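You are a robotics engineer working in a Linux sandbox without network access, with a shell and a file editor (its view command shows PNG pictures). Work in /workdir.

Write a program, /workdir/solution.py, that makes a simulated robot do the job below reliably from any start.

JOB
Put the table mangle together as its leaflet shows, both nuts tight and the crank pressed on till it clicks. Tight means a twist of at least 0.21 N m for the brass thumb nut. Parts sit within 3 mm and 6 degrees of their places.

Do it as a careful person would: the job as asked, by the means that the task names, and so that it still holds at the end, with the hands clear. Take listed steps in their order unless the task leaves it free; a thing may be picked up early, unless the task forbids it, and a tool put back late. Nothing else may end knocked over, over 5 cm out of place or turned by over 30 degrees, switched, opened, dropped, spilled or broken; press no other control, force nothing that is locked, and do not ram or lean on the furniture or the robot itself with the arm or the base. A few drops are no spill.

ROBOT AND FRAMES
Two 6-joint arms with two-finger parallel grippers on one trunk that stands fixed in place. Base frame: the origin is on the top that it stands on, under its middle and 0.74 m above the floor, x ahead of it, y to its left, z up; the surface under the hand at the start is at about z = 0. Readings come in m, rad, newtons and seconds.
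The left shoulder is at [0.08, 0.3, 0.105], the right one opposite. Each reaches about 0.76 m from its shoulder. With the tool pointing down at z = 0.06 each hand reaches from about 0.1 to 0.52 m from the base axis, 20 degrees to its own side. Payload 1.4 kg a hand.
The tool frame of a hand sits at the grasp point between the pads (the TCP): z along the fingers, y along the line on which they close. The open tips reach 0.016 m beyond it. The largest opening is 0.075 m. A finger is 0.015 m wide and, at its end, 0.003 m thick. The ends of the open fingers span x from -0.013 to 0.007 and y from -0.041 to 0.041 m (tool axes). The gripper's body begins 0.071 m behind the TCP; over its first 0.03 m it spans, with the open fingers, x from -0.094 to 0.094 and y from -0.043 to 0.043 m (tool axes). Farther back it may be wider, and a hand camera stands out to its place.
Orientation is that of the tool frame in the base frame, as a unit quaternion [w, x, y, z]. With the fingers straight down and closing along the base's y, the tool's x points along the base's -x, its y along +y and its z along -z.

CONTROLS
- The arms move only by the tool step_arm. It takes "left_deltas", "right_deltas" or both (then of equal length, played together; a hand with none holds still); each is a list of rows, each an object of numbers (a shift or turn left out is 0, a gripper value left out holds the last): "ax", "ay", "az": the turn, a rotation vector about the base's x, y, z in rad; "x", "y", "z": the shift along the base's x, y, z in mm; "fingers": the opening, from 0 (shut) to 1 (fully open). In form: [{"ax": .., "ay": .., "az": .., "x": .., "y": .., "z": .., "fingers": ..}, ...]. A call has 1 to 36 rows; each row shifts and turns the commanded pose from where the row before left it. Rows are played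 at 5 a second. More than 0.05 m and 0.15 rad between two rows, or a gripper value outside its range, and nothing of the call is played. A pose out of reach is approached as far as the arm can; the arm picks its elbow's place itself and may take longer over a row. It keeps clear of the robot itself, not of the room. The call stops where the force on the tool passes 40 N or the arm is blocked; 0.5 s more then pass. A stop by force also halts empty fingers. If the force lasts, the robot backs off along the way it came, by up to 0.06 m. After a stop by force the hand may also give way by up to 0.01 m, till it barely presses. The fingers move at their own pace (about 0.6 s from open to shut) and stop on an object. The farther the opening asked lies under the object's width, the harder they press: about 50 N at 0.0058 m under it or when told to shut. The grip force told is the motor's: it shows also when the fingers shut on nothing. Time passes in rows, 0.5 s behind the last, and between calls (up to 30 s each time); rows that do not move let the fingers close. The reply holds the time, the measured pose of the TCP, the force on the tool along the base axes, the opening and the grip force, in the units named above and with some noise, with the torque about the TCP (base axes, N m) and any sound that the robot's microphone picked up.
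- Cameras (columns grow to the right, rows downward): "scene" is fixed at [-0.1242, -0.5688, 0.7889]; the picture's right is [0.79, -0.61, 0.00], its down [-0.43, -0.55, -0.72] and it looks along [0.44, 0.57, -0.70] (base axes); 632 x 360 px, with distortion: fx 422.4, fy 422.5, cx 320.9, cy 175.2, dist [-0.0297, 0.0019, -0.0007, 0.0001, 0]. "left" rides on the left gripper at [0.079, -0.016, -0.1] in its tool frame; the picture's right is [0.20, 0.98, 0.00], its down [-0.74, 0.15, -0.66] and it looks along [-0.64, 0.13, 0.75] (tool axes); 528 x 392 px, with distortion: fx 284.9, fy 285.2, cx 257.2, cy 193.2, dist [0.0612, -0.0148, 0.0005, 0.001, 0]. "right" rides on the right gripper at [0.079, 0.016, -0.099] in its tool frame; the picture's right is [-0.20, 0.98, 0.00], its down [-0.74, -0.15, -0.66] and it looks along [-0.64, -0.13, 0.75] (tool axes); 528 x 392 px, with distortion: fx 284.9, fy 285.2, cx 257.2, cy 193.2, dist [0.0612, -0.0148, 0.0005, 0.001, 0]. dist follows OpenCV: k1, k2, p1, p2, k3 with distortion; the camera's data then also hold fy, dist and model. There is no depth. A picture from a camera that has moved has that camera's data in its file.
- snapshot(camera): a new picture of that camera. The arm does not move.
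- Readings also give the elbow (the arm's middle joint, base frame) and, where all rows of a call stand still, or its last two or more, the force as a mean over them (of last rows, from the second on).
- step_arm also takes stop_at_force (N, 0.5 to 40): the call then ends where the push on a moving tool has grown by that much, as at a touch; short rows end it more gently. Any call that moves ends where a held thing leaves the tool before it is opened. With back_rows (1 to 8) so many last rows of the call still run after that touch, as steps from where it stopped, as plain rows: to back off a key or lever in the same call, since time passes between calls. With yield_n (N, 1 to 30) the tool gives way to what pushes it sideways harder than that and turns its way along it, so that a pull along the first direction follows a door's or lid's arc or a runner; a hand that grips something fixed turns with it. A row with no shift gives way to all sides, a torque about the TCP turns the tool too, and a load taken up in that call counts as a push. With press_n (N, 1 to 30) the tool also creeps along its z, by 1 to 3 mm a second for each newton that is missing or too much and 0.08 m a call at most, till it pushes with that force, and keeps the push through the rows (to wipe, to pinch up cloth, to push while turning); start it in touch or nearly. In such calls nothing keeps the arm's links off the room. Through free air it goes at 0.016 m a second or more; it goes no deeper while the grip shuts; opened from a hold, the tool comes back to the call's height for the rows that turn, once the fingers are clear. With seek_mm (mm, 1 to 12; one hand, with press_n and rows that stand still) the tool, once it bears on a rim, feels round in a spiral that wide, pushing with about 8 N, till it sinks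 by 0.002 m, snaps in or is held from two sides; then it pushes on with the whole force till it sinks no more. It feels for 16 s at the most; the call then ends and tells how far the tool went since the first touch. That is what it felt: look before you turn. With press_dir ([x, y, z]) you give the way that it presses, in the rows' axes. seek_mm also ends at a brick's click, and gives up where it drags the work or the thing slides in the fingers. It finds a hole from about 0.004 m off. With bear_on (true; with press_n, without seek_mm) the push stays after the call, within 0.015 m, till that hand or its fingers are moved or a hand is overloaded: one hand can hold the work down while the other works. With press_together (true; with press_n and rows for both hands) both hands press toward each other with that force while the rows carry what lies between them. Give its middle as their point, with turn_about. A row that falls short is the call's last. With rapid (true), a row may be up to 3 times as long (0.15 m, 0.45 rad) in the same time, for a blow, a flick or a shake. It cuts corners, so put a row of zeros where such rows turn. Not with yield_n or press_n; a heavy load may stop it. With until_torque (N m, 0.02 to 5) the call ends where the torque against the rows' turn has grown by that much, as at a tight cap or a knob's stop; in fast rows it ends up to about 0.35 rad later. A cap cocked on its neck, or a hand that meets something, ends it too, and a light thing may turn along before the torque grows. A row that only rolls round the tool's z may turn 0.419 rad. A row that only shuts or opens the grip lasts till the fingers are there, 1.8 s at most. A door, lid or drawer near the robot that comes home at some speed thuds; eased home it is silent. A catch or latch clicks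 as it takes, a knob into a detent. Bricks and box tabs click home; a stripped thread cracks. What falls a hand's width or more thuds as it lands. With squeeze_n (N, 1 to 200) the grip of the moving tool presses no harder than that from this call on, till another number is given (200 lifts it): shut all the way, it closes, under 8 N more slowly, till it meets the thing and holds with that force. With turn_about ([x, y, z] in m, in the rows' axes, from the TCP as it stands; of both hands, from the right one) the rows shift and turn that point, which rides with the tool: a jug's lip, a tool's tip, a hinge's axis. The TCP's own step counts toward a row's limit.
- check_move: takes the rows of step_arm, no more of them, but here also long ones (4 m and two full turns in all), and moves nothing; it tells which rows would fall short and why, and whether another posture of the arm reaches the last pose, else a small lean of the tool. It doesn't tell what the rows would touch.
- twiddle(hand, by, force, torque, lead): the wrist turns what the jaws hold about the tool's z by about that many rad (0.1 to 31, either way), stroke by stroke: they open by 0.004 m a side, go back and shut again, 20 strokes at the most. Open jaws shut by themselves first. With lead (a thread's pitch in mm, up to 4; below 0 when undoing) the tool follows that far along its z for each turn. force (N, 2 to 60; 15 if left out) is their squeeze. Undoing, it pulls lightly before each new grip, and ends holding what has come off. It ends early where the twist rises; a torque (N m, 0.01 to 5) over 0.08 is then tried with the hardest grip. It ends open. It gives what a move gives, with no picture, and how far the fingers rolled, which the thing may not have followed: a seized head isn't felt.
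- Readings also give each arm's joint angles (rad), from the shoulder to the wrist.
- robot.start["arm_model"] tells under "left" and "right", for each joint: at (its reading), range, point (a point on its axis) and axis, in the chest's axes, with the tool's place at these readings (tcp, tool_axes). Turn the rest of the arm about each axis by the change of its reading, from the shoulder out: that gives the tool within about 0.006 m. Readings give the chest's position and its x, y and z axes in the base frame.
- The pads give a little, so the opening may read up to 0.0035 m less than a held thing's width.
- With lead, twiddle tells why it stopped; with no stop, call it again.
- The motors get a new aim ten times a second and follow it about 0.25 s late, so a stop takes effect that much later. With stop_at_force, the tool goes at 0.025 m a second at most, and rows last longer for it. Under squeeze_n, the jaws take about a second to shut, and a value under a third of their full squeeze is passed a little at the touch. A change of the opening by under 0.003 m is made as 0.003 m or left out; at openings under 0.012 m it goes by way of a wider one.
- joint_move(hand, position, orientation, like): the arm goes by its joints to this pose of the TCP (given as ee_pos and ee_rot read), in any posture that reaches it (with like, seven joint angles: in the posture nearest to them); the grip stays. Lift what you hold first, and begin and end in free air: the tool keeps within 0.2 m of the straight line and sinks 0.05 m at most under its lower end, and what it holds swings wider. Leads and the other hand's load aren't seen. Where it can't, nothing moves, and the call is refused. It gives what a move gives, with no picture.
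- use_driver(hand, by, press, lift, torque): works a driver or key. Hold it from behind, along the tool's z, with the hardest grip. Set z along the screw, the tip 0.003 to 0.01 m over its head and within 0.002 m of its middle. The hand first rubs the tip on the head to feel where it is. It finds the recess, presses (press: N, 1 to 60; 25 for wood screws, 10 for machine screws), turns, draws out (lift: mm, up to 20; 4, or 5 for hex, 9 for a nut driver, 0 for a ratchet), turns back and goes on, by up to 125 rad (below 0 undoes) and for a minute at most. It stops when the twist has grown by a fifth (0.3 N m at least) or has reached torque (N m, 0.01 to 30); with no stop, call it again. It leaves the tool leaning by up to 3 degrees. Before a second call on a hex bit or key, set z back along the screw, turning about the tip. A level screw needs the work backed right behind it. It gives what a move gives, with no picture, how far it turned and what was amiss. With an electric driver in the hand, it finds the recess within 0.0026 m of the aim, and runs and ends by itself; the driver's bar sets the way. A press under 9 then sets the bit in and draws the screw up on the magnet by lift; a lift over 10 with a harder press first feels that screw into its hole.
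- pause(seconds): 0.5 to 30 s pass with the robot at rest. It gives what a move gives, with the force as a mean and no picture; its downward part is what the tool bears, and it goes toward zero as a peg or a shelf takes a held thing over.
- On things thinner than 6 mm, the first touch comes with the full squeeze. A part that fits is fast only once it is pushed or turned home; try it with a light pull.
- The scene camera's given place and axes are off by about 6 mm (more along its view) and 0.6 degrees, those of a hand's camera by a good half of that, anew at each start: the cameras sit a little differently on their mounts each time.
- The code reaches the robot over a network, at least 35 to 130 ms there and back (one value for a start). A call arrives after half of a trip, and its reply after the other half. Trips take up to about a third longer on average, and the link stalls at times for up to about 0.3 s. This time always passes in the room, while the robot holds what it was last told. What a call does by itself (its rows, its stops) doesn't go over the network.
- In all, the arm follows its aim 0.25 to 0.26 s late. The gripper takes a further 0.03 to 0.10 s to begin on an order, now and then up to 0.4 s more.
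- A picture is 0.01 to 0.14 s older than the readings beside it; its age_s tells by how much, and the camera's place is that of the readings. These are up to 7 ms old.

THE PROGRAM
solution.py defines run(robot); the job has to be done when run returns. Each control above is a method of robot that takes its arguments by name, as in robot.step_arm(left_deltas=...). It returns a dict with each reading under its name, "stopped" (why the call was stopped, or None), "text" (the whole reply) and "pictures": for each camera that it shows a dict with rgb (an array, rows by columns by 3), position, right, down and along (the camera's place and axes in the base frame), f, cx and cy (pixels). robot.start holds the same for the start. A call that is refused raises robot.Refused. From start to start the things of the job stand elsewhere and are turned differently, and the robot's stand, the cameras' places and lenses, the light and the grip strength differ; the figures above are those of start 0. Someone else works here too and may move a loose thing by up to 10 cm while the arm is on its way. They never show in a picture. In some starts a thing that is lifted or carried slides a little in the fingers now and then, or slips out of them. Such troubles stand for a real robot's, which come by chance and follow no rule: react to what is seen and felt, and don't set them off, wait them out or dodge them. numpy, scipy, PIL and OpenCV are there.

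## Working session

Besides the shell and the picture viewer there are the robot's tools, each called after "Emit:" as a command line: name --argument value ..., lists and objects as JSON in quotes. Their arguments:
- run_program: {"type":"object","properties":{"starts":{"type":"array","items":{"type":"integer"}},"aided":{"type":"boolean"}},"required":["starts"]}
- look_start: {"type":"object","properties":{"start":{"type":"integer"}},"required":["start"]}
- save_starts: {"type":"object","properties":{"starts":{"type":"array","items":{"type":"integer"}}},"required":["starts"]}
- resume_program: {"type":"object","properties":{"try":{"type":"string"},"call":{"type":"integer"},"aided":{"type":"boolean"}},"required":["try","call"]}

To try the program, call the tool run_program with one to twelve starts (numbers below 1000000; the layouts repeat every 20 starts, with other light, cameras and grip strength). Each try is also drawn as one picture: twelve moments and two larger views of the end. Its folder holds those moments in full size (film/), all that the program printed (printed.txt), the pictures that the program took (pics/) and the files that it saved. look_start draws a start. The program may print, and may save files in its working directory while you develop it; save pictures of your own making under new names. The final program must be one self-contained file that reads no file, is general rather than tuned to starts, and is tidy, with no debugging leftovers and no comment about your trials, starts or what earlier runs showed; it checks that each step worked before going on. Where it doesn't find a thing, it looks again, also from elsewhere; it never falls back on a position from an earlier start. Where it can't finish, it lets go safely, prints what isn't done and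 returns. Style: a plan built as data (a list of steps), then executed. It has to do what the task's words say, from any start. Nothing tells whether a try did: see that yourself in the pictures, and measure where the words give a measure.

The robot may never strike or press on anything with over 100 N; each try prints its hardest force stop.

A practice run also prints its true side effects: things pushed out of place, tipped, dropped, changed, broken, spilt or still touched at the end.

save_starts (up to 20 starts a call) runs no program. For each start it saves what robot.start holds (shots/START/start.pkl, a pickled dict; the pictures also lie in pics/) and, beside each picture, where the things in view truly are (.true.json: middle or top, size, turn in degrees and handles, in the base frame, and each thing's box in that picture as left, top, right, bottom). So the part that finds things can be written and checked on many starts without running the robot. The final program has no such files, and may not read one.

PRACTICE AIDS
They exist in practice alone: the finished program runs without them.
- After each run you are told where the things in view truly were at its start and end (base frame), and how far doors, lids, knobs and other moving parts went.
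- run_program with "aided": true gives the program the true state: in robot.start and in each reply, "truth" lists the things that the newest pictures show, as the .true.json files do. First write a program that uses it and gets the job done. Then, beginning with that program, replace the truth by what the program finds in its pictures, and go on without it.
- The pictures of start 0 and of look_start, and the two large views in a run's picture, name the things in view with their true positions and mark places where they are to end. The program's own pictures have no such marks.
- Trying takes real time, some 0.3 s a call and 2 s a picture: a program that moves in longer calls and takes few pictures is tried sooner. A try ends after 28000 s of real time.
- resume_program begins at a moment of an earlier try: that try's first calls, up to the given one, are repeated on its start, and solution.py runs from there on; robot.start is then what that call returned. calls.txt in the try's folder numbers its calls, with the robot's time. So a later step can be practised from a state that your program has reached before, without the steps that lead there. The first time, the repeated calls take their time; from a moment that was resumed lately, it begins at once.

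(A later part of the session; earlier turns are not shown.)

View /workdir/v/scenes6.png

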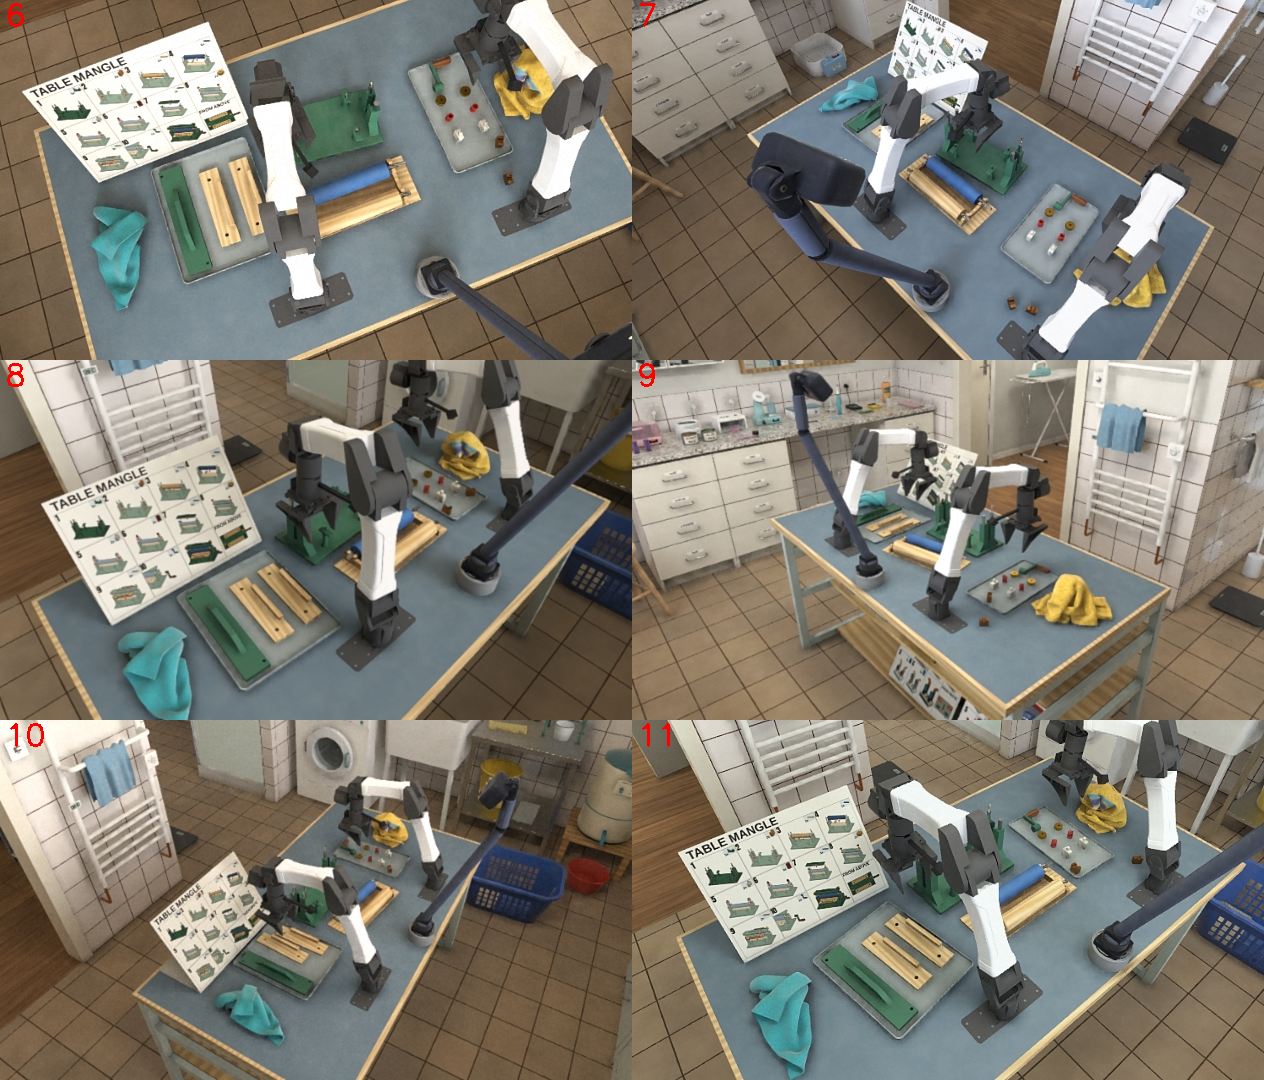

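View /workdir/v/scenes12.png

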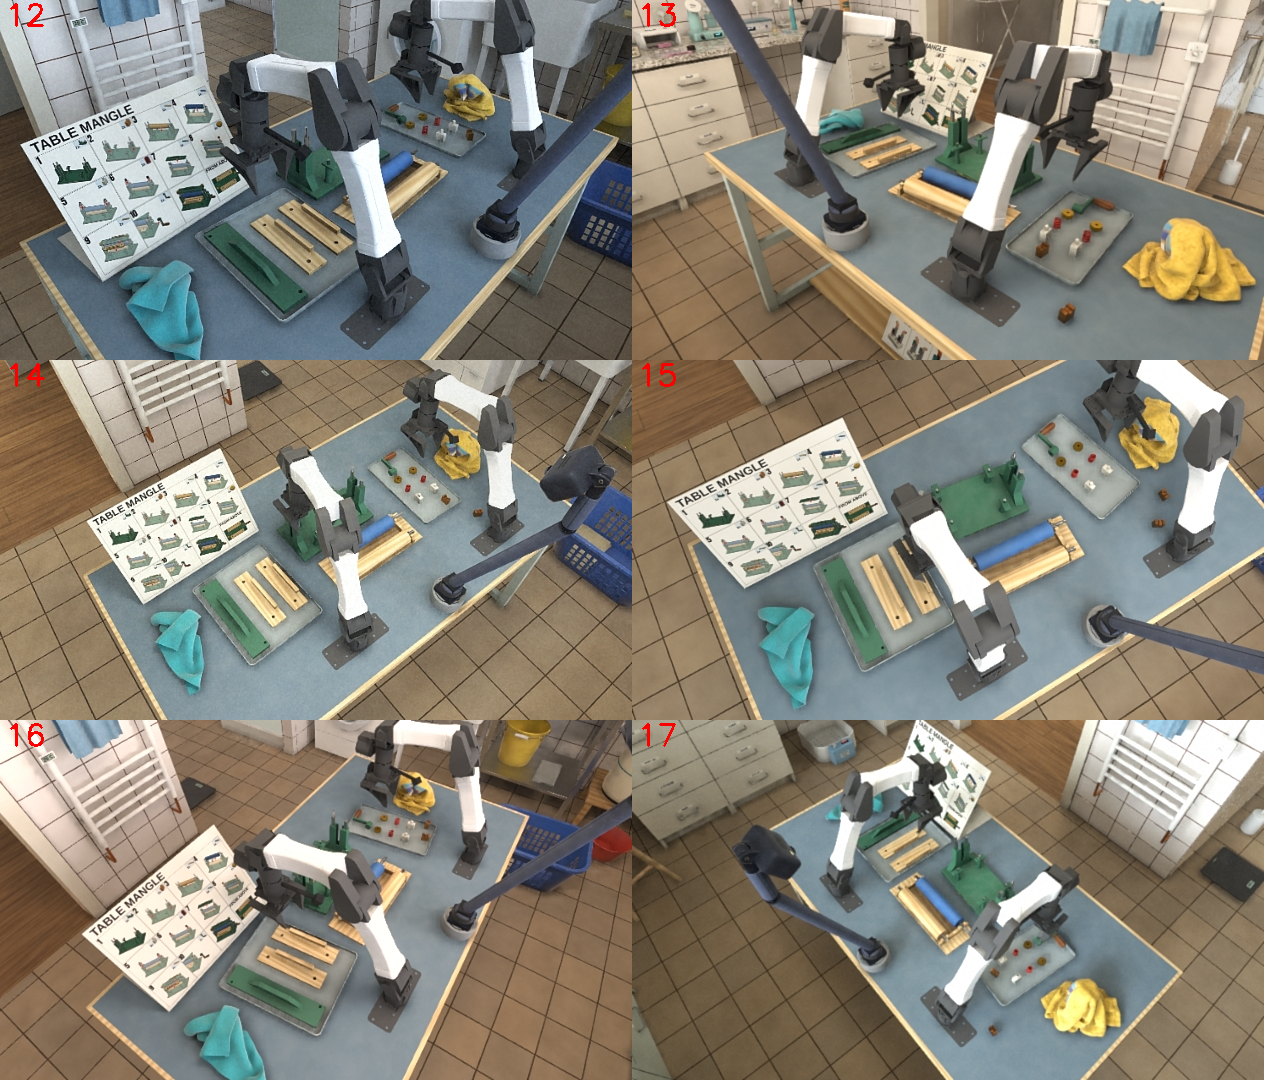

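```bash
cd /workdir; cat > dev/xlib.py <<'E'
import numpy as np, cv2, os, time, pickle
from scipy.spatial.transform import Rotation as Rot
DOWN=np.diag([-1.,1,-1])
def rz(a): return Rot.from_rotvec([0,0,np.radians(a)]).as_matrix()
def ry(a): return Rot.from_rotvec([0,np.radians(a),0]).as_matrix()
def rx(a): return Rot.from_rotvec([np.radians(a),0,0]).as_matrix()
def pose(r,h):
    q=r[h+'_ee_rot']; return np.array(r[h+'_ee_pos']),Rot.from_quat([q[1],q[2],q[3],q[0]]).as_matrix()
class X:
    def __init__(s,robot):
        s.robot=robot; s.r=robot.start
    def go(s,h,p,R,f=None,**kw):
        p0,R0=pose(s.r,h)
        d=np.array(p)-p0; w=Rot.from_matrix(R@R0.T).as_rotvec()
        n=int(max(1,np.ceil(np.linalg.norm(d)/0.04),np.ceil(np.linalg.norm(w)/0.14)))
        row=dict(x=d[0]*1e3/n,y=d[1]*1e3/n,z=d[2]*1e3/n,ax=w[0]/n,ay=w[1]/n,az=w[2]/n)
        if f is not None: row['fingers']=f
        s.r=s.robot.step_arm(**{h+'_deltas':[row]*n},**kw)
        p1,R1=pose(s.r,h)
        print(h,'go',np.round(p,4),'err mm',np.round((p1-p)*1e3,1),'deg',np.round(np.degrees(Rot.from_matrix(R1@R.T).as_rotvec()),1),s.r['stopped'],s.r[h+'_ft_force'],s.r['clock'],list(s.r['pictures']))
        return s.r
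E
cat > dev/e1.py <<'E'
def run(robot):
    x=X(robot)
    print(os.getcwd(), os.listdir('.'), os.path.exists('/workdir/dev'))
    r=x.go('left',[0.36,0.40,0.25],ry(-25)@DOWN)
    print(r['text']); print(r.keys())
    r=robot.snapshot(camera='left'); print(r['text'])
    for p,R in [([0.42,0.44,0.24],rz(10)@ry(-10)@DOWN),([0.46,0.38,0.22],rz(0)@ry(-10)@DOWN),([0.46,0.50,0.22],rz(0)@ry(-10)@DOWN),([0.46,0.50,0.15],rz(0)@ry(-10)@DOWN),([0.46,0.36,0.15],rz(0)@ry(-10)@DOWN)]:
        x.go('left',p,R); robot.snapshot(camera='left')
    for p,R in [([0.33,0.30,0.25],ry(25)@DOWN),([0.33,0.15,0.25],rz(-30)@DOWN),([0.33,0.08,0.22],rz(-10)@DOWN),([0.25,0.05,0.20],rz(-10)@ry(20)@DOWN),([0.3,0.3,0.25],DOWN)]:
        x.go('left',p,R); robot.snapshot(camera='left')
    for p,R in [([0.33,-0.30,0.2],ry(20)@DOWN),([0.25,-0.30,0.1],DOWN),([0.22,-0.28,0.06],DOWN),([0.3,-0.3,0.2],DOWN),([0.40,-0.2,0.2],rz(60)@DOWN),([0.38,-0.12,0.22],rz(10)@DOWN),([0.24,-0.16,0.12],rz(10)@DOWN)]:
        x.go('right',p,R); robot.snapshot(camera='right')
E
cat dev/xlib.py dev/e1.py > solution.py
```

```text
(no output)
```

Emit:
run_program --starts '[0]'

```text
start 0: the program ran to its end; ended at 20 s after 36 calls; force stops 0; side effects: none; picture: runs/003_start0/film.png
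truly, at the start (base frame, m): mangle frame middle [0.441, 0.012, 0.091], turned -87.0 degrees; bronze bearing middle [0.236, -0.321, 0.016], turned -101.0 degrees; pressure block middle [0.295, -0.297, 0.023], turned -82.0 degrees; coil spring middle [0.349, -0.29, 0.017], turned -82.0 degrees; bronze bearing middle [0.223, -0.271, 0.016], turned 109.0 degrees; pressure block middle [0.305, -0.368, 0.023], turned -82.0 degrees; coil spring middle [0.358, -0.361, 0.017], turned -82.0 degrees; wooden roller middle [0.212, -0.027, 0.032], turned 7.0 degrees; rubber roller middle [0.289, -0.029, 0.032], turned 7.0 degrees; feed board middle [0.326, 0.315, 0.015], turned -2.0 degrees; feed board middle [0.323, 0.235, 0.015], turned -2.0 degrees; top beam middle [0.33, 0.407, 0.02], turned -2.0 degrees; brass thumb nut middle [0.4, -0.283, 0.012], turned -82.0 degrees; brass thumb nut middle [0.41, -0.354, 0.012], turned -82.0 degrees; mangle crank middle [0.473, -0.309, 0.015], turned 7.0 degrees; small parts tray middle [0.364, -0.324, 0.006], turned -82.0 degrees
truly, at the end (base frame, m): mangle frame middle [0.441, 0.012, 0.091], turned -87.0 degrees; bronze bearing middle [0.236, -0.321, 0.016], turned -101.0 degrees; pressure block middle [0.295, -0.297, 0.023], turned -82.0 degrees; coil spring middle [0.349, -0.29, 0.017], turned -82.0 degrees; bronze bearing middle [0.223, -0.271, 0.016], turned 109.0 degrees; pressure block middle [0.305, -0.368, 0.023], turned -82.0 degrees; coil spring middle [0.358, -0.361, 0.017], turned -82.0 degrees; wooden roller middle [0.212, -0.027, 0.032], turned 7.0 degrees; rubber roller middle [0.289, -0.029, 0.032], turned 7.0 degrees; feed board middle [0.326, 0.315, 0.015], turned -2.0 degrees; feed board middle [0.323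, 0.235, 0.015], turned -2.0 degrees; top beam middle [0.33, 0.407, 0.02], turned -2.0 degrees; brass thumb nut middle [0.4, -0.283, 0.012], turned -82.0 degrees; brass thumb nut middle [0.41, -0.354, 0.012], turned -82.0 degrees; mangle crank middle [0.473, -0.309, 0.015], turned 7.0 degrees; roller rest middle [0.251, -0.023, 0.018], turned -83.0 degrees
075
right_grip_force: 0.0
right_joint angles: [0.007, 0.452, 0.0, 1.285, 1.428, 1.567, 0.007]
right_elbow: [0.1949, -0.299, 0.3429]
left joints allow a turn about the tool's z of: [1.745, -2.443]
chest position: [0.0, -0.0001, 0.105]
chest axes: [[1.0, 0.0, 0.0], [0.0, 1.0, 0.0], [0.0, 0.0, 1.0]]
dict_keys(['stopped', 'text', 'clock', 'left_ee_pos', 'left_ee_rot', 'left_ft_force', 'left_wrist_torque', 'left_finger_gap', 'left_grip_force', 'left_joint angles', 'left_elbow', 'right_ee_pos', 'right_ee_rot', 'right_ft_force', 'right_wrist_torque', 'right_finger_gap', 'right_grip_force', 'right_joint angles', 'right_elbow', "left joints allow a turn about the tool's z of", 'chest position', 'chest axes', 'pictures'])
taken
left go [0.42 0.44 0.24] err mm [-38.3 -25.4   4.8] deg [ 0.7 -9.4 -6.2] None [-2.3, -1.7, -3.5] 2.7 []
left go [0.46 0.38 0.22] err mm [-70.2  31.8  19.9] deg [ 0.1 -8.7  3.7] None [1.4, 0.2, 1.0] 3.6 []
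left go [0.46 0.5  0.22] err mm [-65.  -84.3  16.1] deg [ 0.2 -8.3  3.5] None [-2.4, -0.8, -2.1] 4.4 []
left go [0.46 0.5  0.15] err mm [-28.2 -35.2  36.9] deg [ 0.3 -4.1  1.4] None [-6.2, -3.8, -5.2] 5.6 []
left go [0.46 0.36 0.15] err mm [-0.2  0.8  1.4] deg [-0.1 -0.1  0.1] None [0.5, 1.1, 1.8] 6.9 []
left go [0.33 0.3  0.25] err mm [116.4  55.3 -92.8] deg [ -0.1 -31.5  -0.1] None [3.5, 0.9, 0.3] 7.7 []
left go [0.33 0.15 0.25] err mm [105.7 186.3 -87. ] deg [-1.6 -5.7 27.1] None [4.2, 1.3, 3.5] 8.5 []
left go [0.33 0.08 0.22] err mm [ 86.5 212.9 -49. ] deg [-0.7 -5.1  6. ] None [3.8, 0.2, 1.8] 9.6 []
left go [0.25 0.05 0.2 ] err mm [159.1 233.6 -29.1] deg [ -3.1 -24.2   5.3] None [4.1, 1.7, 2.6] 10.4 []
left go [0.3  0.3  0.25] err mm [ 99.4 -15.7 -73.9] deg [ 0.  -4.6 -4.2] None [1.6, 0.2, 0.9] 11.2 []
right go [ 0.33 -0.3   0.2 ] err mm [ 53.2   3.4 -64.1] deg [  0.2 -15.4   0.1] None [-3.0, 0.5, -1.2] 12.1 []
right go [ 0.25 -0.3   0.1 ] err mm [ 1.2  0.2 -2.4] deg [ 0.1  0.6 -0.1] None [2.5, 0.5, 1.1] 13.5 []
right go [ 0.22 -0.28  0.06] err mm [-0.6 -0.7  1.6] deg [-0.2 -0.2 -0.1] None [2.5, -1.6, 1.4] 14.5 []
right go [ 0.3 -0.3  0.2] err mm [-13.6   3.6 -20.7] deg [-0.2 -0.3 -0.1] None [-1.4, 1.6, -1.9] 16.1 []
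right go [ 0.4 -0.2  0.2] err mm [-100.3  -85.4  -20.3] deg [  0.1  -0.6 -52.8] None [-2.1, 0.0, -0.8] 17.2 []
right go [ 0.38 -0.12  0.22] err mm [ -76.1 -158.2  -39.7] deg [ 0.2 -0.9 -2.3] None [-1.3, -0.4, 0.2] 18.0 []
right go [ 0.24 -0.16  0.12] err mm [ 0.5  1.4 -0.5] deg [ 0.3  0.1 -0. ] None [1.1, 0.4, 1.4] 19.6 []
```

```bash
cd /workdir; ls -R runs/003_start0 | head -80; head -60 runs/003_start0/printed.txt; cat runs/003_start0/calls.txt | head
```

```text
runs/003_start0:
calls.txt
film
film.png
pics
printed.txt
solution.py

runs/003_start0/film:
00_0s.png
01_0s.png
02_6s.png
03_6s.png
04_6s.png
05_11s.png
06_11s.png
07_17s.png
08_17s.png
09_17s.png
10_20s.png
11_20s.png

runs/003_start0/pics:
000_left.json
000_left.png
000_right.json
000_right.png
000_scene.json
000_scene.png
002_left.json
002_left.png
004_left.json
004_left.png
006_left.json
006_left.png
008_left.json
008_left.png
011_left.json
011_left.png
013_left.json
013_left.png
015_left.json
015_left.png
017_left.json
017_left.png
019_left.json
019_left.png
021_left.json
021_left.png
024_left.json
024_left.png
026_right.json
026_right.png
028_right.json
028_right.png
030_right.json
030_right.png
032_right.json
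032_right.png
035_right.json
035_right.png
037_right.json
037_right.png
039_right.json
039_right.png
/workdir/runs/003_start0 ['.link', 'solution.py', 'printed.txt', 'pics'] True
left go [0.36 0.4  0.25] err mm [ 0.3 -0.7 -3.1] deg [ 0.2  0.4 -0.1] None [-2.9, -2.6, -3.7] 1.7 []
clock: 1.7
left_ee_pos: [0.3603, 0.3993, 0.2469]
left_ee_rot: [0.213, 0.001, 0.977, 0.002]
left_ft_force: [-2.9, -2.6, -3.7]
left_wrist_torque: [0.07, -0.01, 0.05]
left_finger_gap: 0.075
left_grip_force: 0.1
left_joint angles: [-0.349, 0.058, 0.0, 1.278, 1.4, 1.431, -0.323]
left_elbow: [0.0931, 0.3123, 0.369]
right_ee_pos: [0.3975, -0.2965, 0.1219]
right_ee_rot: [-0.011, -0.001, 1.0, 0.002]
right_ft_force: [0.1, 0.3, 0.1]
right_wrist_torque: [0.0, 0.02, -0.01]
right_finger_gap: 0.075
right_grip_force: 0.0
right_joint angles: [0.007, 0.452, 0.0, 1.285, 1.428, 1.567, 0.007]
right_elbow: [0.1949, -0.299, 0.3429]
left joints allow a turn about the tool's z of: [1.745, -2.443]
chest position: [0.0, -0.0001, 0.105]
chest axes: [[1.0, 0.0, 0.0], [0.0, 1.0, 0.0], [0.0, 0.0, 1.0]]
dict_keys(['stopped', 'text', 'clock', 'left_ee_pos', 'left_ee_rot', 'left_ft_force', 'left_wrist_torque', 'left_finger_gap', 'left_grip_force', 'left_joint angles', 'left_elbow', 'right_ee_pos', 'right_ee_rot', 'right_ft_force', 'right_wrist_torque', 'right_finger_gap', 'right_grip_force', 'right_joint angles', 'right_elbow', "left joints allow a turn about the tool's z of", 'chest position', 'chest axes', 'pictures'])
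taken
left go [0.42 0.44 0.24] err mm [-38.3 -25.4   4.8] deg [ 0.7 -9.4 -6.2] None [-2.3, -1.7, -3.5] 2.7 []
left go [0.46 0.38 0.22] err mm [-70.2  31.8  19.9] deg [ 0.1 -8.7  3.7] None [1.4, 0.2, 1.0] 3.6 []
left go [0.46 0.5  0.22] err mm [-65.  -84.3  16.1] deg [ 0.2 -8.3  3.5] None [-2.4, -0.8, -2.1] 4.4 []
left go [0.46 0.5  0.15] err mm [-28.2 -35.2  36.9] deg [ 0.3 -4.1  1.4] None [-6.2, -3.8, -5.2] 5.6 []
left go [0.46 0.36 0.15] err mm [-0.2  0.8  1.4] deg [-0.1 -0.1  0.1] None [0.5, 1.1, 1.8] 6.9 []
left go [0.33 0.3  0.25] err mm [116.4  55.3 -92.8] deg [ -0.1 -31.5  -0.1] None [3.5, 0.9, 0.3] 7.7 []
left go [0.33 0.15 0.25] err mm [105.7 186.3 -87. ] deg [-1.6 -5.7 27.1] None [4.2, 1.3, 3.5] 8.5 []
left go [0.33 0.08 0.22] err mm [ 86.5 212.9 -49. ] deg [-0.7 -5.1  6. ] None [3.8, 0.2, 1.8] 9.6 []
left go [0.25 0.05 0.2 ] err mm [159.1 233.6 -29.1] deg [ -3.1 -24.2   5.3] None [4.1, 1.7, 2.6] 10.4 []
left go [0.3  0.3  0.25] err mm [ 99.4 -15.7 -73.9] deg [ 0.  -4.6 -4.2] None [1.6, 0.2, 0.9] 11.2 []
right go [ 0.33 -0.3   0.2 ] err mm [ 53.2   3.4 -64.1] deg [  0.2 -15.4   0.1] None [-3.0, 0.5, -1.2] 12.1 []
right go [ 0.25 -0.3   0.1 ] err mm [ 1.2  0.2 -2.4] deg [ 0.1  0.6 -0.1] None [2.5, 0.5, 1.1] 13.5 []
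right go [ 0.22 -0.28  0.06] err mm [-0.6 -0.7  1.6] deg [-0.2 -0.2 -0.1] None [2.5, -1.6, 1.4] 14.5 []
right go [ 0.3 -0.3  0.2] err mm [-13.6   3.6 -20.7] deg [-0.2 -0.3 -0.1] None [-1.4, 1.6, -1.9] 16.1 []
right go [ 0.4 -0.2  0.2] err mm [-100.3  -85.4  -20.3] deg [  0.1  -0.6 -52.8] None [-2.1, 0.0, -0.8] 17.2 []
right go [ 0.38 -0.12  0.22] err mm [ -76.1 -158.2  -39.7] deg [ 0.2 -0.9 -2.3] None [-1.3, -0.4, 0.2] 18.0 []
right go [ 0.24 -0.16  0.12] err mm [ 0.5  1.4 -0.5] deg [ 0.3  0.1 -0. ] None [1.1, 0.4, 1.4] 19.6 []
1 1.7 s step_arm
2 1.7 s snapshot
3 2.7 s step_arm
4 2.8 s snapshot
5 3.6 s step_arm
6 3.6 s snapshot
7 4.4 s step_arm
8 4.5 s snapshot
9 5.6 s step_arm
10 5.7 s snapshot
```

View /workdir/runs/003_start0/film.png

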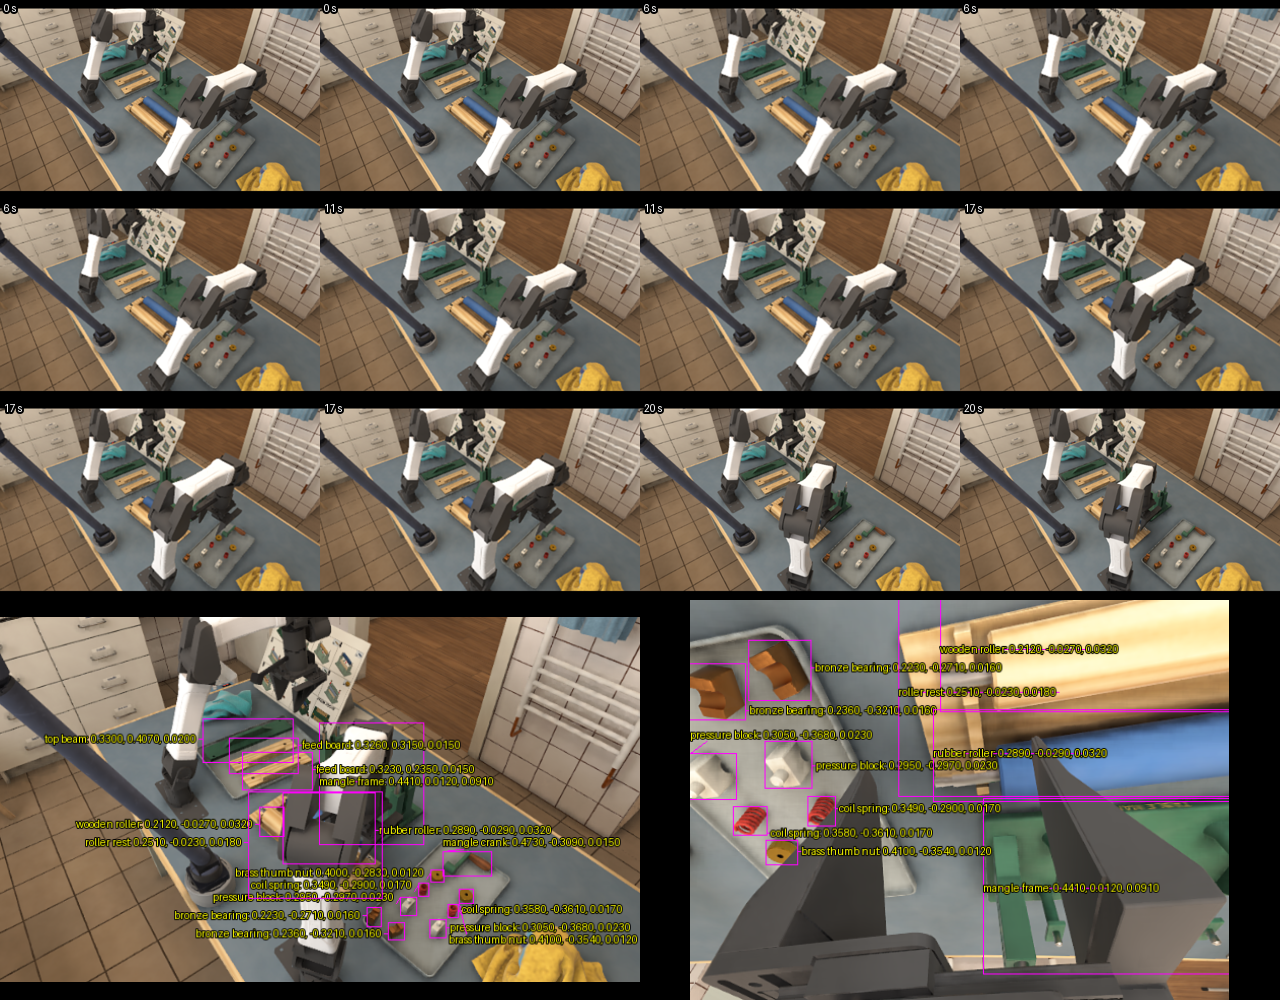

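```bash
cd /workdir; cat > dev/m.py <<'E'
#!/usr/bin/env python3
# montage: m.py out cols scale rot180 files...
import sys,cv2,numpy as np,os
out,cols,sc,rot=sys.argv[1],int(sys.argv[2]),float(sys.argv[3]),int(sys.argv[4])
ims=[]
for f in sys.argv[5:]:
    crop=None
    if ':' in f: f,c=f.split(':'); crop=[int(v) for v in c.split(',')]
    im=cv2.imread(f)
    if crop: im=im[crop[1]:crop[3],crop[0]:crop[2]]
    if rot: im=im[::-1,::-1]
    im=cv2.resize(im,None,fx=sc,fy=sc,interpolation=cv2.INTER_CUBIC if sc>1 else cv2.INTER_AREA)
    cv2.putText(im,os.path.basename(f)[:-4],(3,14),0,.45,(0,255,255),1); ims.append(im)
h=max(i.shape[0] for i in ims); w=max(i.shape[1] for i in ims)
ims=[cv2.copyMakeBorder(i,0,h-i.shape[0],0,w-i.shape[1],0) for i in ims]
while len(ims)%cols: ims.append(np.zeros_like(ims[0]))
cv2.imwrite(out,np.vstack([np.hstack(ims[i:i+cols]) for i in range(0,len(ims),cols)]))
E
P=runs/003_start0/pics; python3 dev/m.py v/a.png 2 1.3 1 $P/002_left.png $P/008_left.png $P/011_left.png $P/013_left.png
```

```text
(no output)
```

View /workdir/v/a.png

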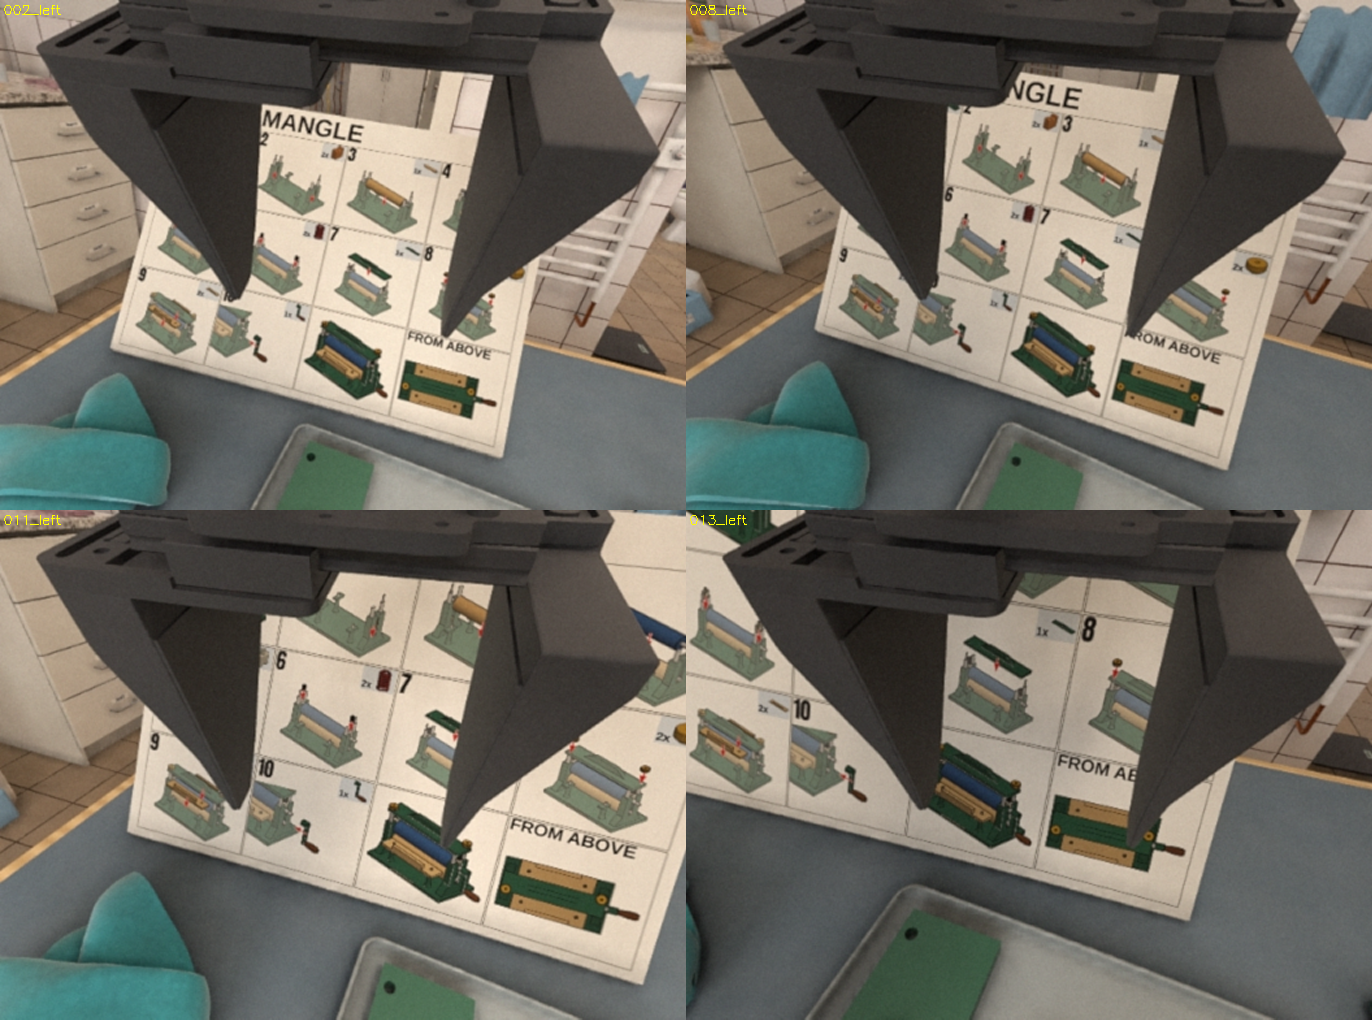

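```bash
cd /workdir; cat > dev/kin0.py <<'E'
import numpy as np,pickle
from scipy.spatial.transform import Rotation as Rot
np.set_printoptions(precision=4,suppress=True,linewidth=160)
def fk_model(m,q):
    T=np.eye(4); pts=[];axs=[]
    for i in range(7):
        a=np.array(m['axis'][i]);p=np.array(m['point'][i])
        pts.append(T[:3,:3]@p+T[:3,3]); axs.append(T[:3,:3]@a)
        if not a.any(): continue
        R=Rot.from_rotvec(a/np.linalg.norm(a)*(q[i]-m['at'][i])).as_matrix()
        S=np.eye(4);S[:3,:3]=R;S[:3,3]=p-R@p; T=T@S
    return T[:3,:3]@np.array(m['tcp'])+T[:3,3],T[:3,:3]@np.array(m['tool_axes']).T,np.array(pts),np.array(axs)
for s in (0,6,8):
    d=pickle.load(open(f'shots/{s}/start.pkl','rb'))
    for h in('left','right'):
        p,R,pts,axs=fk_model(d['arm_model'][h],[0,0,0,np.pi/2,0,np.pi/2,0])
        print(s,h,p,R.ravel()); 
        if s==0: print(np.hstack([pts,axs]))
        else: print(pts[4:].ravel())
E
python3 dev/kin0.py; P=runs/003_start0/pics; python3 dev/m.py v/a.png 2 1.3 1 $P/028_right.png $P/030_right.png $P/037_right.png $P/024_left.png
```

```text
0 left [0.5654 0.3    0.2801] [ 0.0001 -0.0001  1.      0.0001  1.      0.0001 -1.      0.0001  0.0001]
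[[ 0.06    0.3    -0.0409  0.      0.     -1.    ]
 [ 0.08    0.2999  0.     -0.0001  1.      0.    ]
 [ 0.08    0.2999  0.      0.      0.      0.    ]
 [ 0.0799  0.2999  0.264  -0.0001  1.      0.    ]
 [ 0.325   0.2999  0.3241 -0.0001  1.      0.    ]
 [ 0.399   0.3     0.3636 -0.0001 -0.      1.    ]
 [ 0.4343  0.3     0.324  -1.     -0.0001 -0.0001]]
0 right [ 0.5654 -0.3     0.28  ] [-0.      0.      1.      0.0001  1.     -0.     -1.      0.0001 -0.    ]
[[ 0.06   -0.3    -0.0409  0.      0.      1.    ]
 [ 0.08   -0.2999  0.     -0.      1.      0.    ]
 [ 0.08   -0.2999  0.      0.      0.      0.    ]
 [ 0.08   -0.2999  0.264  -0.      1.      0.    ]
 [ 0.325  -0.3     0.3241 -0.      1.     -0.    ]
 [ 0.399  -0.3     0.3635  0.     -0.     -1.    ]
 [ 0.4344 -0.3     0.324   1.     -0.     -0.    ]]
6 left [0.5653 0.3    0.28  ] [ 0.0001 -0.0001  1.     -0.0001  1.      0.0001 -1.     -0.0001  0.0001]
[0.325  0.2999 0.324  0.399  0.3    0.3635 0.4343 0.3    0.3239]
6 right [ 0.5653 -0.3     0.2801] [ 0. -0.  1. -0.  1.  0. -1.  0.  0.]
[ 0.325  -0.3     0.3241  0.399  -0.3     0.3636  0.4343 -0.3     0.3241]
8 left [0.5653 0.3    0.2801] [ 0. -0.  1. -0.  1.  0. -1. -0. -0.]
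[0.325  0.3    0.3241 0.399  0.3    0.3636 0.4343 0.3    0.324 ]
8 right [ 0.5653 -0.3     0.28  ] [-0.0001 -0.0001  1.     -0.      1.      0.0001 -1.     -0.     -0.0001]
[ 0.325  -0.3     0.324   0.399  -0.2999  0.3636  0.4343 -0.2999  0.324 ]
```

View /workdir/v/a.png

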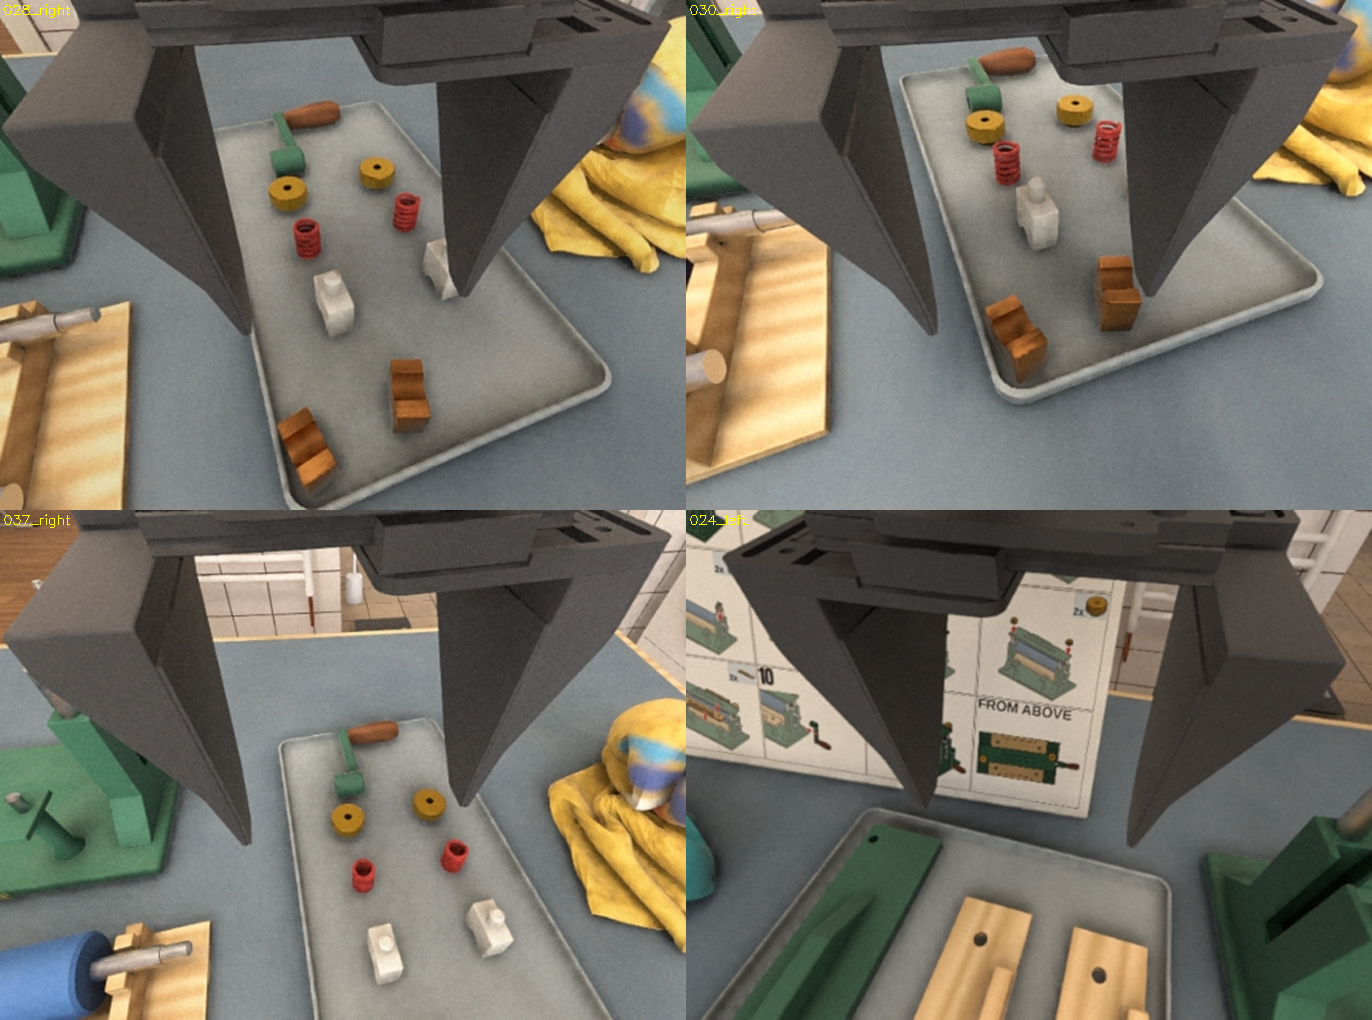

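```bash
cd /workdir; cat > dev/xlib.py <<'E'
import numpy as np, cv2, os, time, pickle, math
from scipy.spatial.transform import Rotation as Rot
np.set_printoptions(precision=4,suppress=True,linewidth=170)
DOWN=np.diag([-1.,1,-1])
def Rz(a): c,s=math.cos(a),math.sin(a); return np.array([[c,-s,0],[s,c,0],[0,0,1.]])
def Ry(a): c,s=math.cos(a),math.sin(a); return np.array([[c,0,s],[0,1.,0],[-s,0,c]])
def Rx(a): c,s=math.cos(a),math.sin(a); return np.array([[1.,0,0],[0,c,-s],[0,s,c]])
def rz(a): return Rz(np.radians(a))
def ry(a): return Ry(np.radians(a))
def rx(a): return Rx(np.radians(a))
def pose(r,h):
    q=r[h+'_ee_rot']; return np.array(r[h+'_ee_pos']),Rot.from_quat([q[1],q[2],q[3],q[0]]).as_matrix()
SIDE={'left':1,'right':-1}
L1,L2,BEND=0.264,math.hypot(.245,.06),math.atan2(.06,.245)
LO=np.array([-2.58,-1.535,0.035,-1.535,-1.535,-2.059]);HI=np.array([2.58,2.059,3.054,1.535,1.535,2.059])
def joints(r,h):
    q=r[h+'_joint angles'];s=-SIDE[h]
    return np.array([s*q[0],q[1],q[3],q[4],s*(q[5]-np.pi/2),s*q[6]])
def fk(h,q,full=False):
    b=np.array([.06,.3*SIDE[h],0]);Z=Rz(q[0])
    u=lambda a:Z@np.array([math.sin(a),0,math.cos(a)])
    S=b+Z@np.array([.02,0,.105]);E=S+L1*u(q[1]);P=E+L2*u(q[1]+q[2]-BEND);f=q[1]+q[2]+q[3];W=P+.074*u(f)
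    R=Z@Ry(f)@Rx(q[4])@Rz(q[5]);p=W+R@np.array([.044,0,.1664])
    return (p,R,np.array([S,E,P,W])) if full else (p,R)
def ik(h,p,R):
    W=p-R@np.array([.044,0,.1664])-np.array([.06,.3*SIDE[h],.105])
    t=math.atan2(W[1],W[0]);M=Rz(-t)@R
    a=-math.asin(np.clip(M[1,2],-1,1));f=math.atan2(M[0,2],M[2,2])%(2*np.pi);b=math.atan2(M[1,0],M[1,1])
    r=math.hypot(W[0],W[1])-.02-.074*math.sin(f);z=W[2]-.074*math.cos(f)
    c=(r*r+z*z-L1*L1-L2*L2)/(2*L1*L2)
    if abs(c)>1: return None
    e=math.acos(c);q2=math.atan2(r,z)-math.atan2(L2*math.sin(e),L1+L2*c)
    return np.array([t,q2,e+BEND,f-q2-e-BEND,a,b])
def margin(q):
    if q is None: return -9
    return min((q-LO).min(),(HI-q).min(),q[2]-BEND-.25)
CAM={'right':(np.array([.079,.016,-.099]),np.array([[-.2,.98,0],[-.74,-.15,-.66],[-.64,-.13,.75]]).T),
     'left':(np.array([.079,-.016,-.1]),np.array([[.2,.98,0],[-.74,.15,-.66],[-.64,.13,.75]]).T)}
class X:
    def __init__(s,robot):
        s.robot=robot; s.r=robot.start; s.log=[]
    def play(s,h,poses,f=None,**kw):
        p0,R0=fk(h,joints(s.r,h)); rows=[]
        for p,R in poses:
            d=p-p0;w=Rot.from_matrix(R@R0.T).as_rotvec();p0,R0=p,R
            row=dict(x=d[0]*1e3,y=d[1]*1e3,z=d[2]*1e3,ax=w[0],ay=w[1],az=w[2])
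            if f is not None: row['fingers']=f
            rows.append(row)
        for i in range(0,len(rows),36):
            s.r=s.robot.step_arm(**{h+'_deltas':rows[i:i+36]},**kw)
            if s.r['stopped']: break
        p1,R1=pose(s.r,h)
        print(h,'go',np.round(p,4),'err mm',np.round((p1-p)*1e3,1),'deg',np.round(np.degrees(Rot.from_matrix(R1@R.T).as_rotvec()),1),s.r['stopped'],s.r[h+'_ft_force'],s.r['clock'])
        return s.r
    def jpath(s,h,q0,q1):
        for n in range(1,200):
            P=[fk(h,q0+(q1-q0)*k/n) for k in range(n+1)]
            if all(np.linalg.norm(a[0]-b[0])<.04 and Rot.from_matrix(a[1]@b[1].T).magnitude()<.13 for a,b in zip(P,P[1:])): return P[1:]
    def goq(s,h,qs,f=None,**kw):
        q0=joints(s.r,h);P=[]
        for q in qs: P+=s.jpath(h,q0,np.array(q));q0=np.array(q)
        return s.play(h,P,f,**kw)
    def go(s,h,p,R,f=None,step=.04,**kw):
        p0,R0=fk(h,joints(s.r,h));p=np.array(p)
        w=Rot.from_matrix(R@R0.T).as_rotvec()
        n=int(max(1,np.ceil(np.linalg.norm(p-p0)/step),np.ceil(np.linalg.norm(w)/0.13)))
        return s.play(h,[(p0+(p-p0)*k/n,Rot.from_rotvec(w*k/n).as_matrix()@R0) for k in range(1,n+1)],f,**kw)
    def snap(s,h,tag=''):
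        s.r=s.robot.pause(seconds=0.5)
        r=s.robot.snapshot(camera=h)
        s.log.append(dict(h=h,tag=tag,pic=r['pictures'][h],r={k:v for k,v in s.r.items() if k not in('pictures','text')},truth=r.get('truth')))
        return r
    def save(s): pickle.dump(s.log,open('log.pkl','wb'))
# crude planner for exploration
def grip_pts():
    P=[[x,y,z] for x in(-.013,.007) for y in(-.041,0,.041) for z in(.016,-.01)]
    P+=[[x,y,-.04] for x in(-.04,.01) for y in(-.06,0,.06)]
    P+=[[x,y,z] for x in(-.094,-.04,.02) for y in(-.075,-.03,.03,.075) for z in(-.071,-.11)]
    P+=[[x,y,z] for x in(.05,.1) for y in(-.04,.04) for z in(-.09,-.13)]
    P+=[[-.044+x,y,z] for x in(-.04,.04) for y in(-.04,.04) for z in(-.15,-.19)]
    return np.array(P)
GP=grip_pts()
def clear(h,q,boxes):
    p,R,J=fk(h,q,True);P=GP@R.T+p
    A=np.array([J[i]+(J[i+1]-J[i])*t for i in(1,2) for t in(0,.25,.5,.75,1)])
    rad=np.r_[np.zeros(len(P)),np.full(len(A),.045)];P=np.vstack([P,A])
    m=(P[:,2]-rad).min()
    for c,Rb,hs in boxes:
        d=np.abs((P-c)@Rb)-hs
        m=min(m,(np.linalg.norm(np.maximum(d,0),axis=1)+np.minimum(d.max(1),0)-rad).min())
    return m
def free(h,a,b,boxes,m):
    n=int(np.abs(a-b).max()/.04)+2
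    return all(clear(h,a+(b-a)*t,boxes)>m for t in np.linspace(0,1,n)[1:])
def route(h,a,b,boxes,m=.012):
    if free(h,a,b,boxes,m): return [b]
    rng=np.random.default_rng(0)
    for k in range(3000):
        v=(a+b)/2+rng.normal(size=6)*(.15+k/3000)+[0,-.2,0,-.2,0,0]
        if margin(v)>.05 and free(h,a,v,boxes,m) and free(h,v,b,boxes,m): return [v,b]
    return None
def view(h,target,az,el,dist,boxes,px=(0,-.25),m=.02):
    """joints that put target at image place px seen from direction az/el (direction of looking)"""
    c,C=CAM[h];ray=C@np.array([px[0],px[1],1]);ray/=np.linalg.norm(ray)
    d=rz(az)@ry(el)@np.array([1.,0,0]);R0=Rot.align_vectors([d],[ray])[0].as_matrix();best=None
    for k in range(72):
        R=Rot.from_rotvec(d*k*np.pi/36).as_matrix()@R0;p=np.array(target)-d*dist-R@c;q=ik(h,p,R)
        if margin(q)<.06 or abs(q[0])>1.9: continue
        cl=clear(h,q,boxes)
        if cl<m: continue
        sc=abs(q[5])*.5+abs(q[4])-min(cl,.05)*20
        if best is None or sc<best[0]: best=sc,q
    return None if best is None else best[1]
E
cat > dev/e2.py <<'E'
def run(robot):
    x=X(robot)
    F=np.array([.441,.012,0]);Rf=rz(3)
    boxes=[(F+Rf@[0,s*.112,.091],Rf,np.array([.04,.02,.091])) for s in(-1,1)]+[(F+[0,0,.04],Rf,np.array([.08,.145,.04])),
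      (np.array([.25,-.023,.03]),rz(7),np.array([.07,.16,.03])),(np.array([.36,-.32,.02]),rz(8),np.array([.16,.09,.025])),(np.array([.33,.32,.02]),rz(0),np.array([.16,.13,.02])),
      (np.array([.61,.47,.12]),ry(20),np.array([.02,.2,.14])),(np.array([.35,-.57,.05]),rz(0),np.array([.12,.12,.06])),(np.array([0,0,.4]),rz(0),np.array([.06,.06,.4]))]
    for i in range(4):
        x.r=robot.step_arm(right_deltas=[{}]);print(x.r['right_ee_pos'],x.r['right_joint angles'])
    print(fk('right',joints(x.r,'right'))[0],fk('left',joints(x.r,'left'))[0],x.r['left_ee_pos'])
    def tour(h,V):
        for tag,t,az,el,d in V:
            q=view(h,t,az,el,d,boxes)
            if q is None: print('no view',tag,az,el,d);continue
            r=route(h,joints(x.r,h),q,boxes)
            if r is None: print('no route',tag);continue
            x.goq(h,r);x.snap(h,f'{tag} {az} {el} {d}');print(len(x.log)-1,x.log[-1]['tag'])
    PL=F+Rf@[0,.112,.1];PR=F+Rf@[0,-.112,.1];C=F+[0,0,.05]
    home=[0,0,1.3,1.4,0,0]
    tour('right',[('C',C,90,45,.33),('C',C,60,50,.33),('C',C,20,50,.33),('C',C,45,85,.33),('C',C,0,35,.3),
      ('PR',PR,90,15,.2),('PR',PR,60,25,.2),('PR',PR,90,50,.2),('PR',PR,45,85,.22),('PR',PR,10,30,.2),('PR',PR,-25,40,.2),('PR',PR,120,35,.2),
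      ('PL',PL,70,40,.2),('PL',PL,90,60,.2),('PL',PL,45,30,.2),('peg',F+Rf@[-.05,-.06,.05],45,50,.18),('peg',F+Rf@[-.05,-.06,.05],5,40,.16)])
    x.goq('right',route('right',joints(x.r,'right'),np.array(home),boxes))
    tour('left',[('C',C,-90,45,.33),('C',C,-50,50,.33),('C',C,-20,70,.33),('PL',PL,-90,15,.2),('PL',PL,-45,85,.2),('PL',PL,-10,25,.2),('PR',PR,-80,40,.2),('PR',PR,-50,30,.2),
      ('peg',F+Rf@[-.05,.06,.05],-30,45,.18)])
    x.goq('left',route('left',joints(x.r,'left'),np.array(home),boxes))
    tour('left',[('L',[.6,y,z],0,35,.19) for y,z in[(.38,.06),(.54,.06),(.54,.14),(.38,.14)]]+[('L',[.63,y,.2],0,35,.2) for y in(.38,.54)])
    x.save()
E
cat dev/xlib.py dev/e2.py > solution.py
```

```text
(no output)
```

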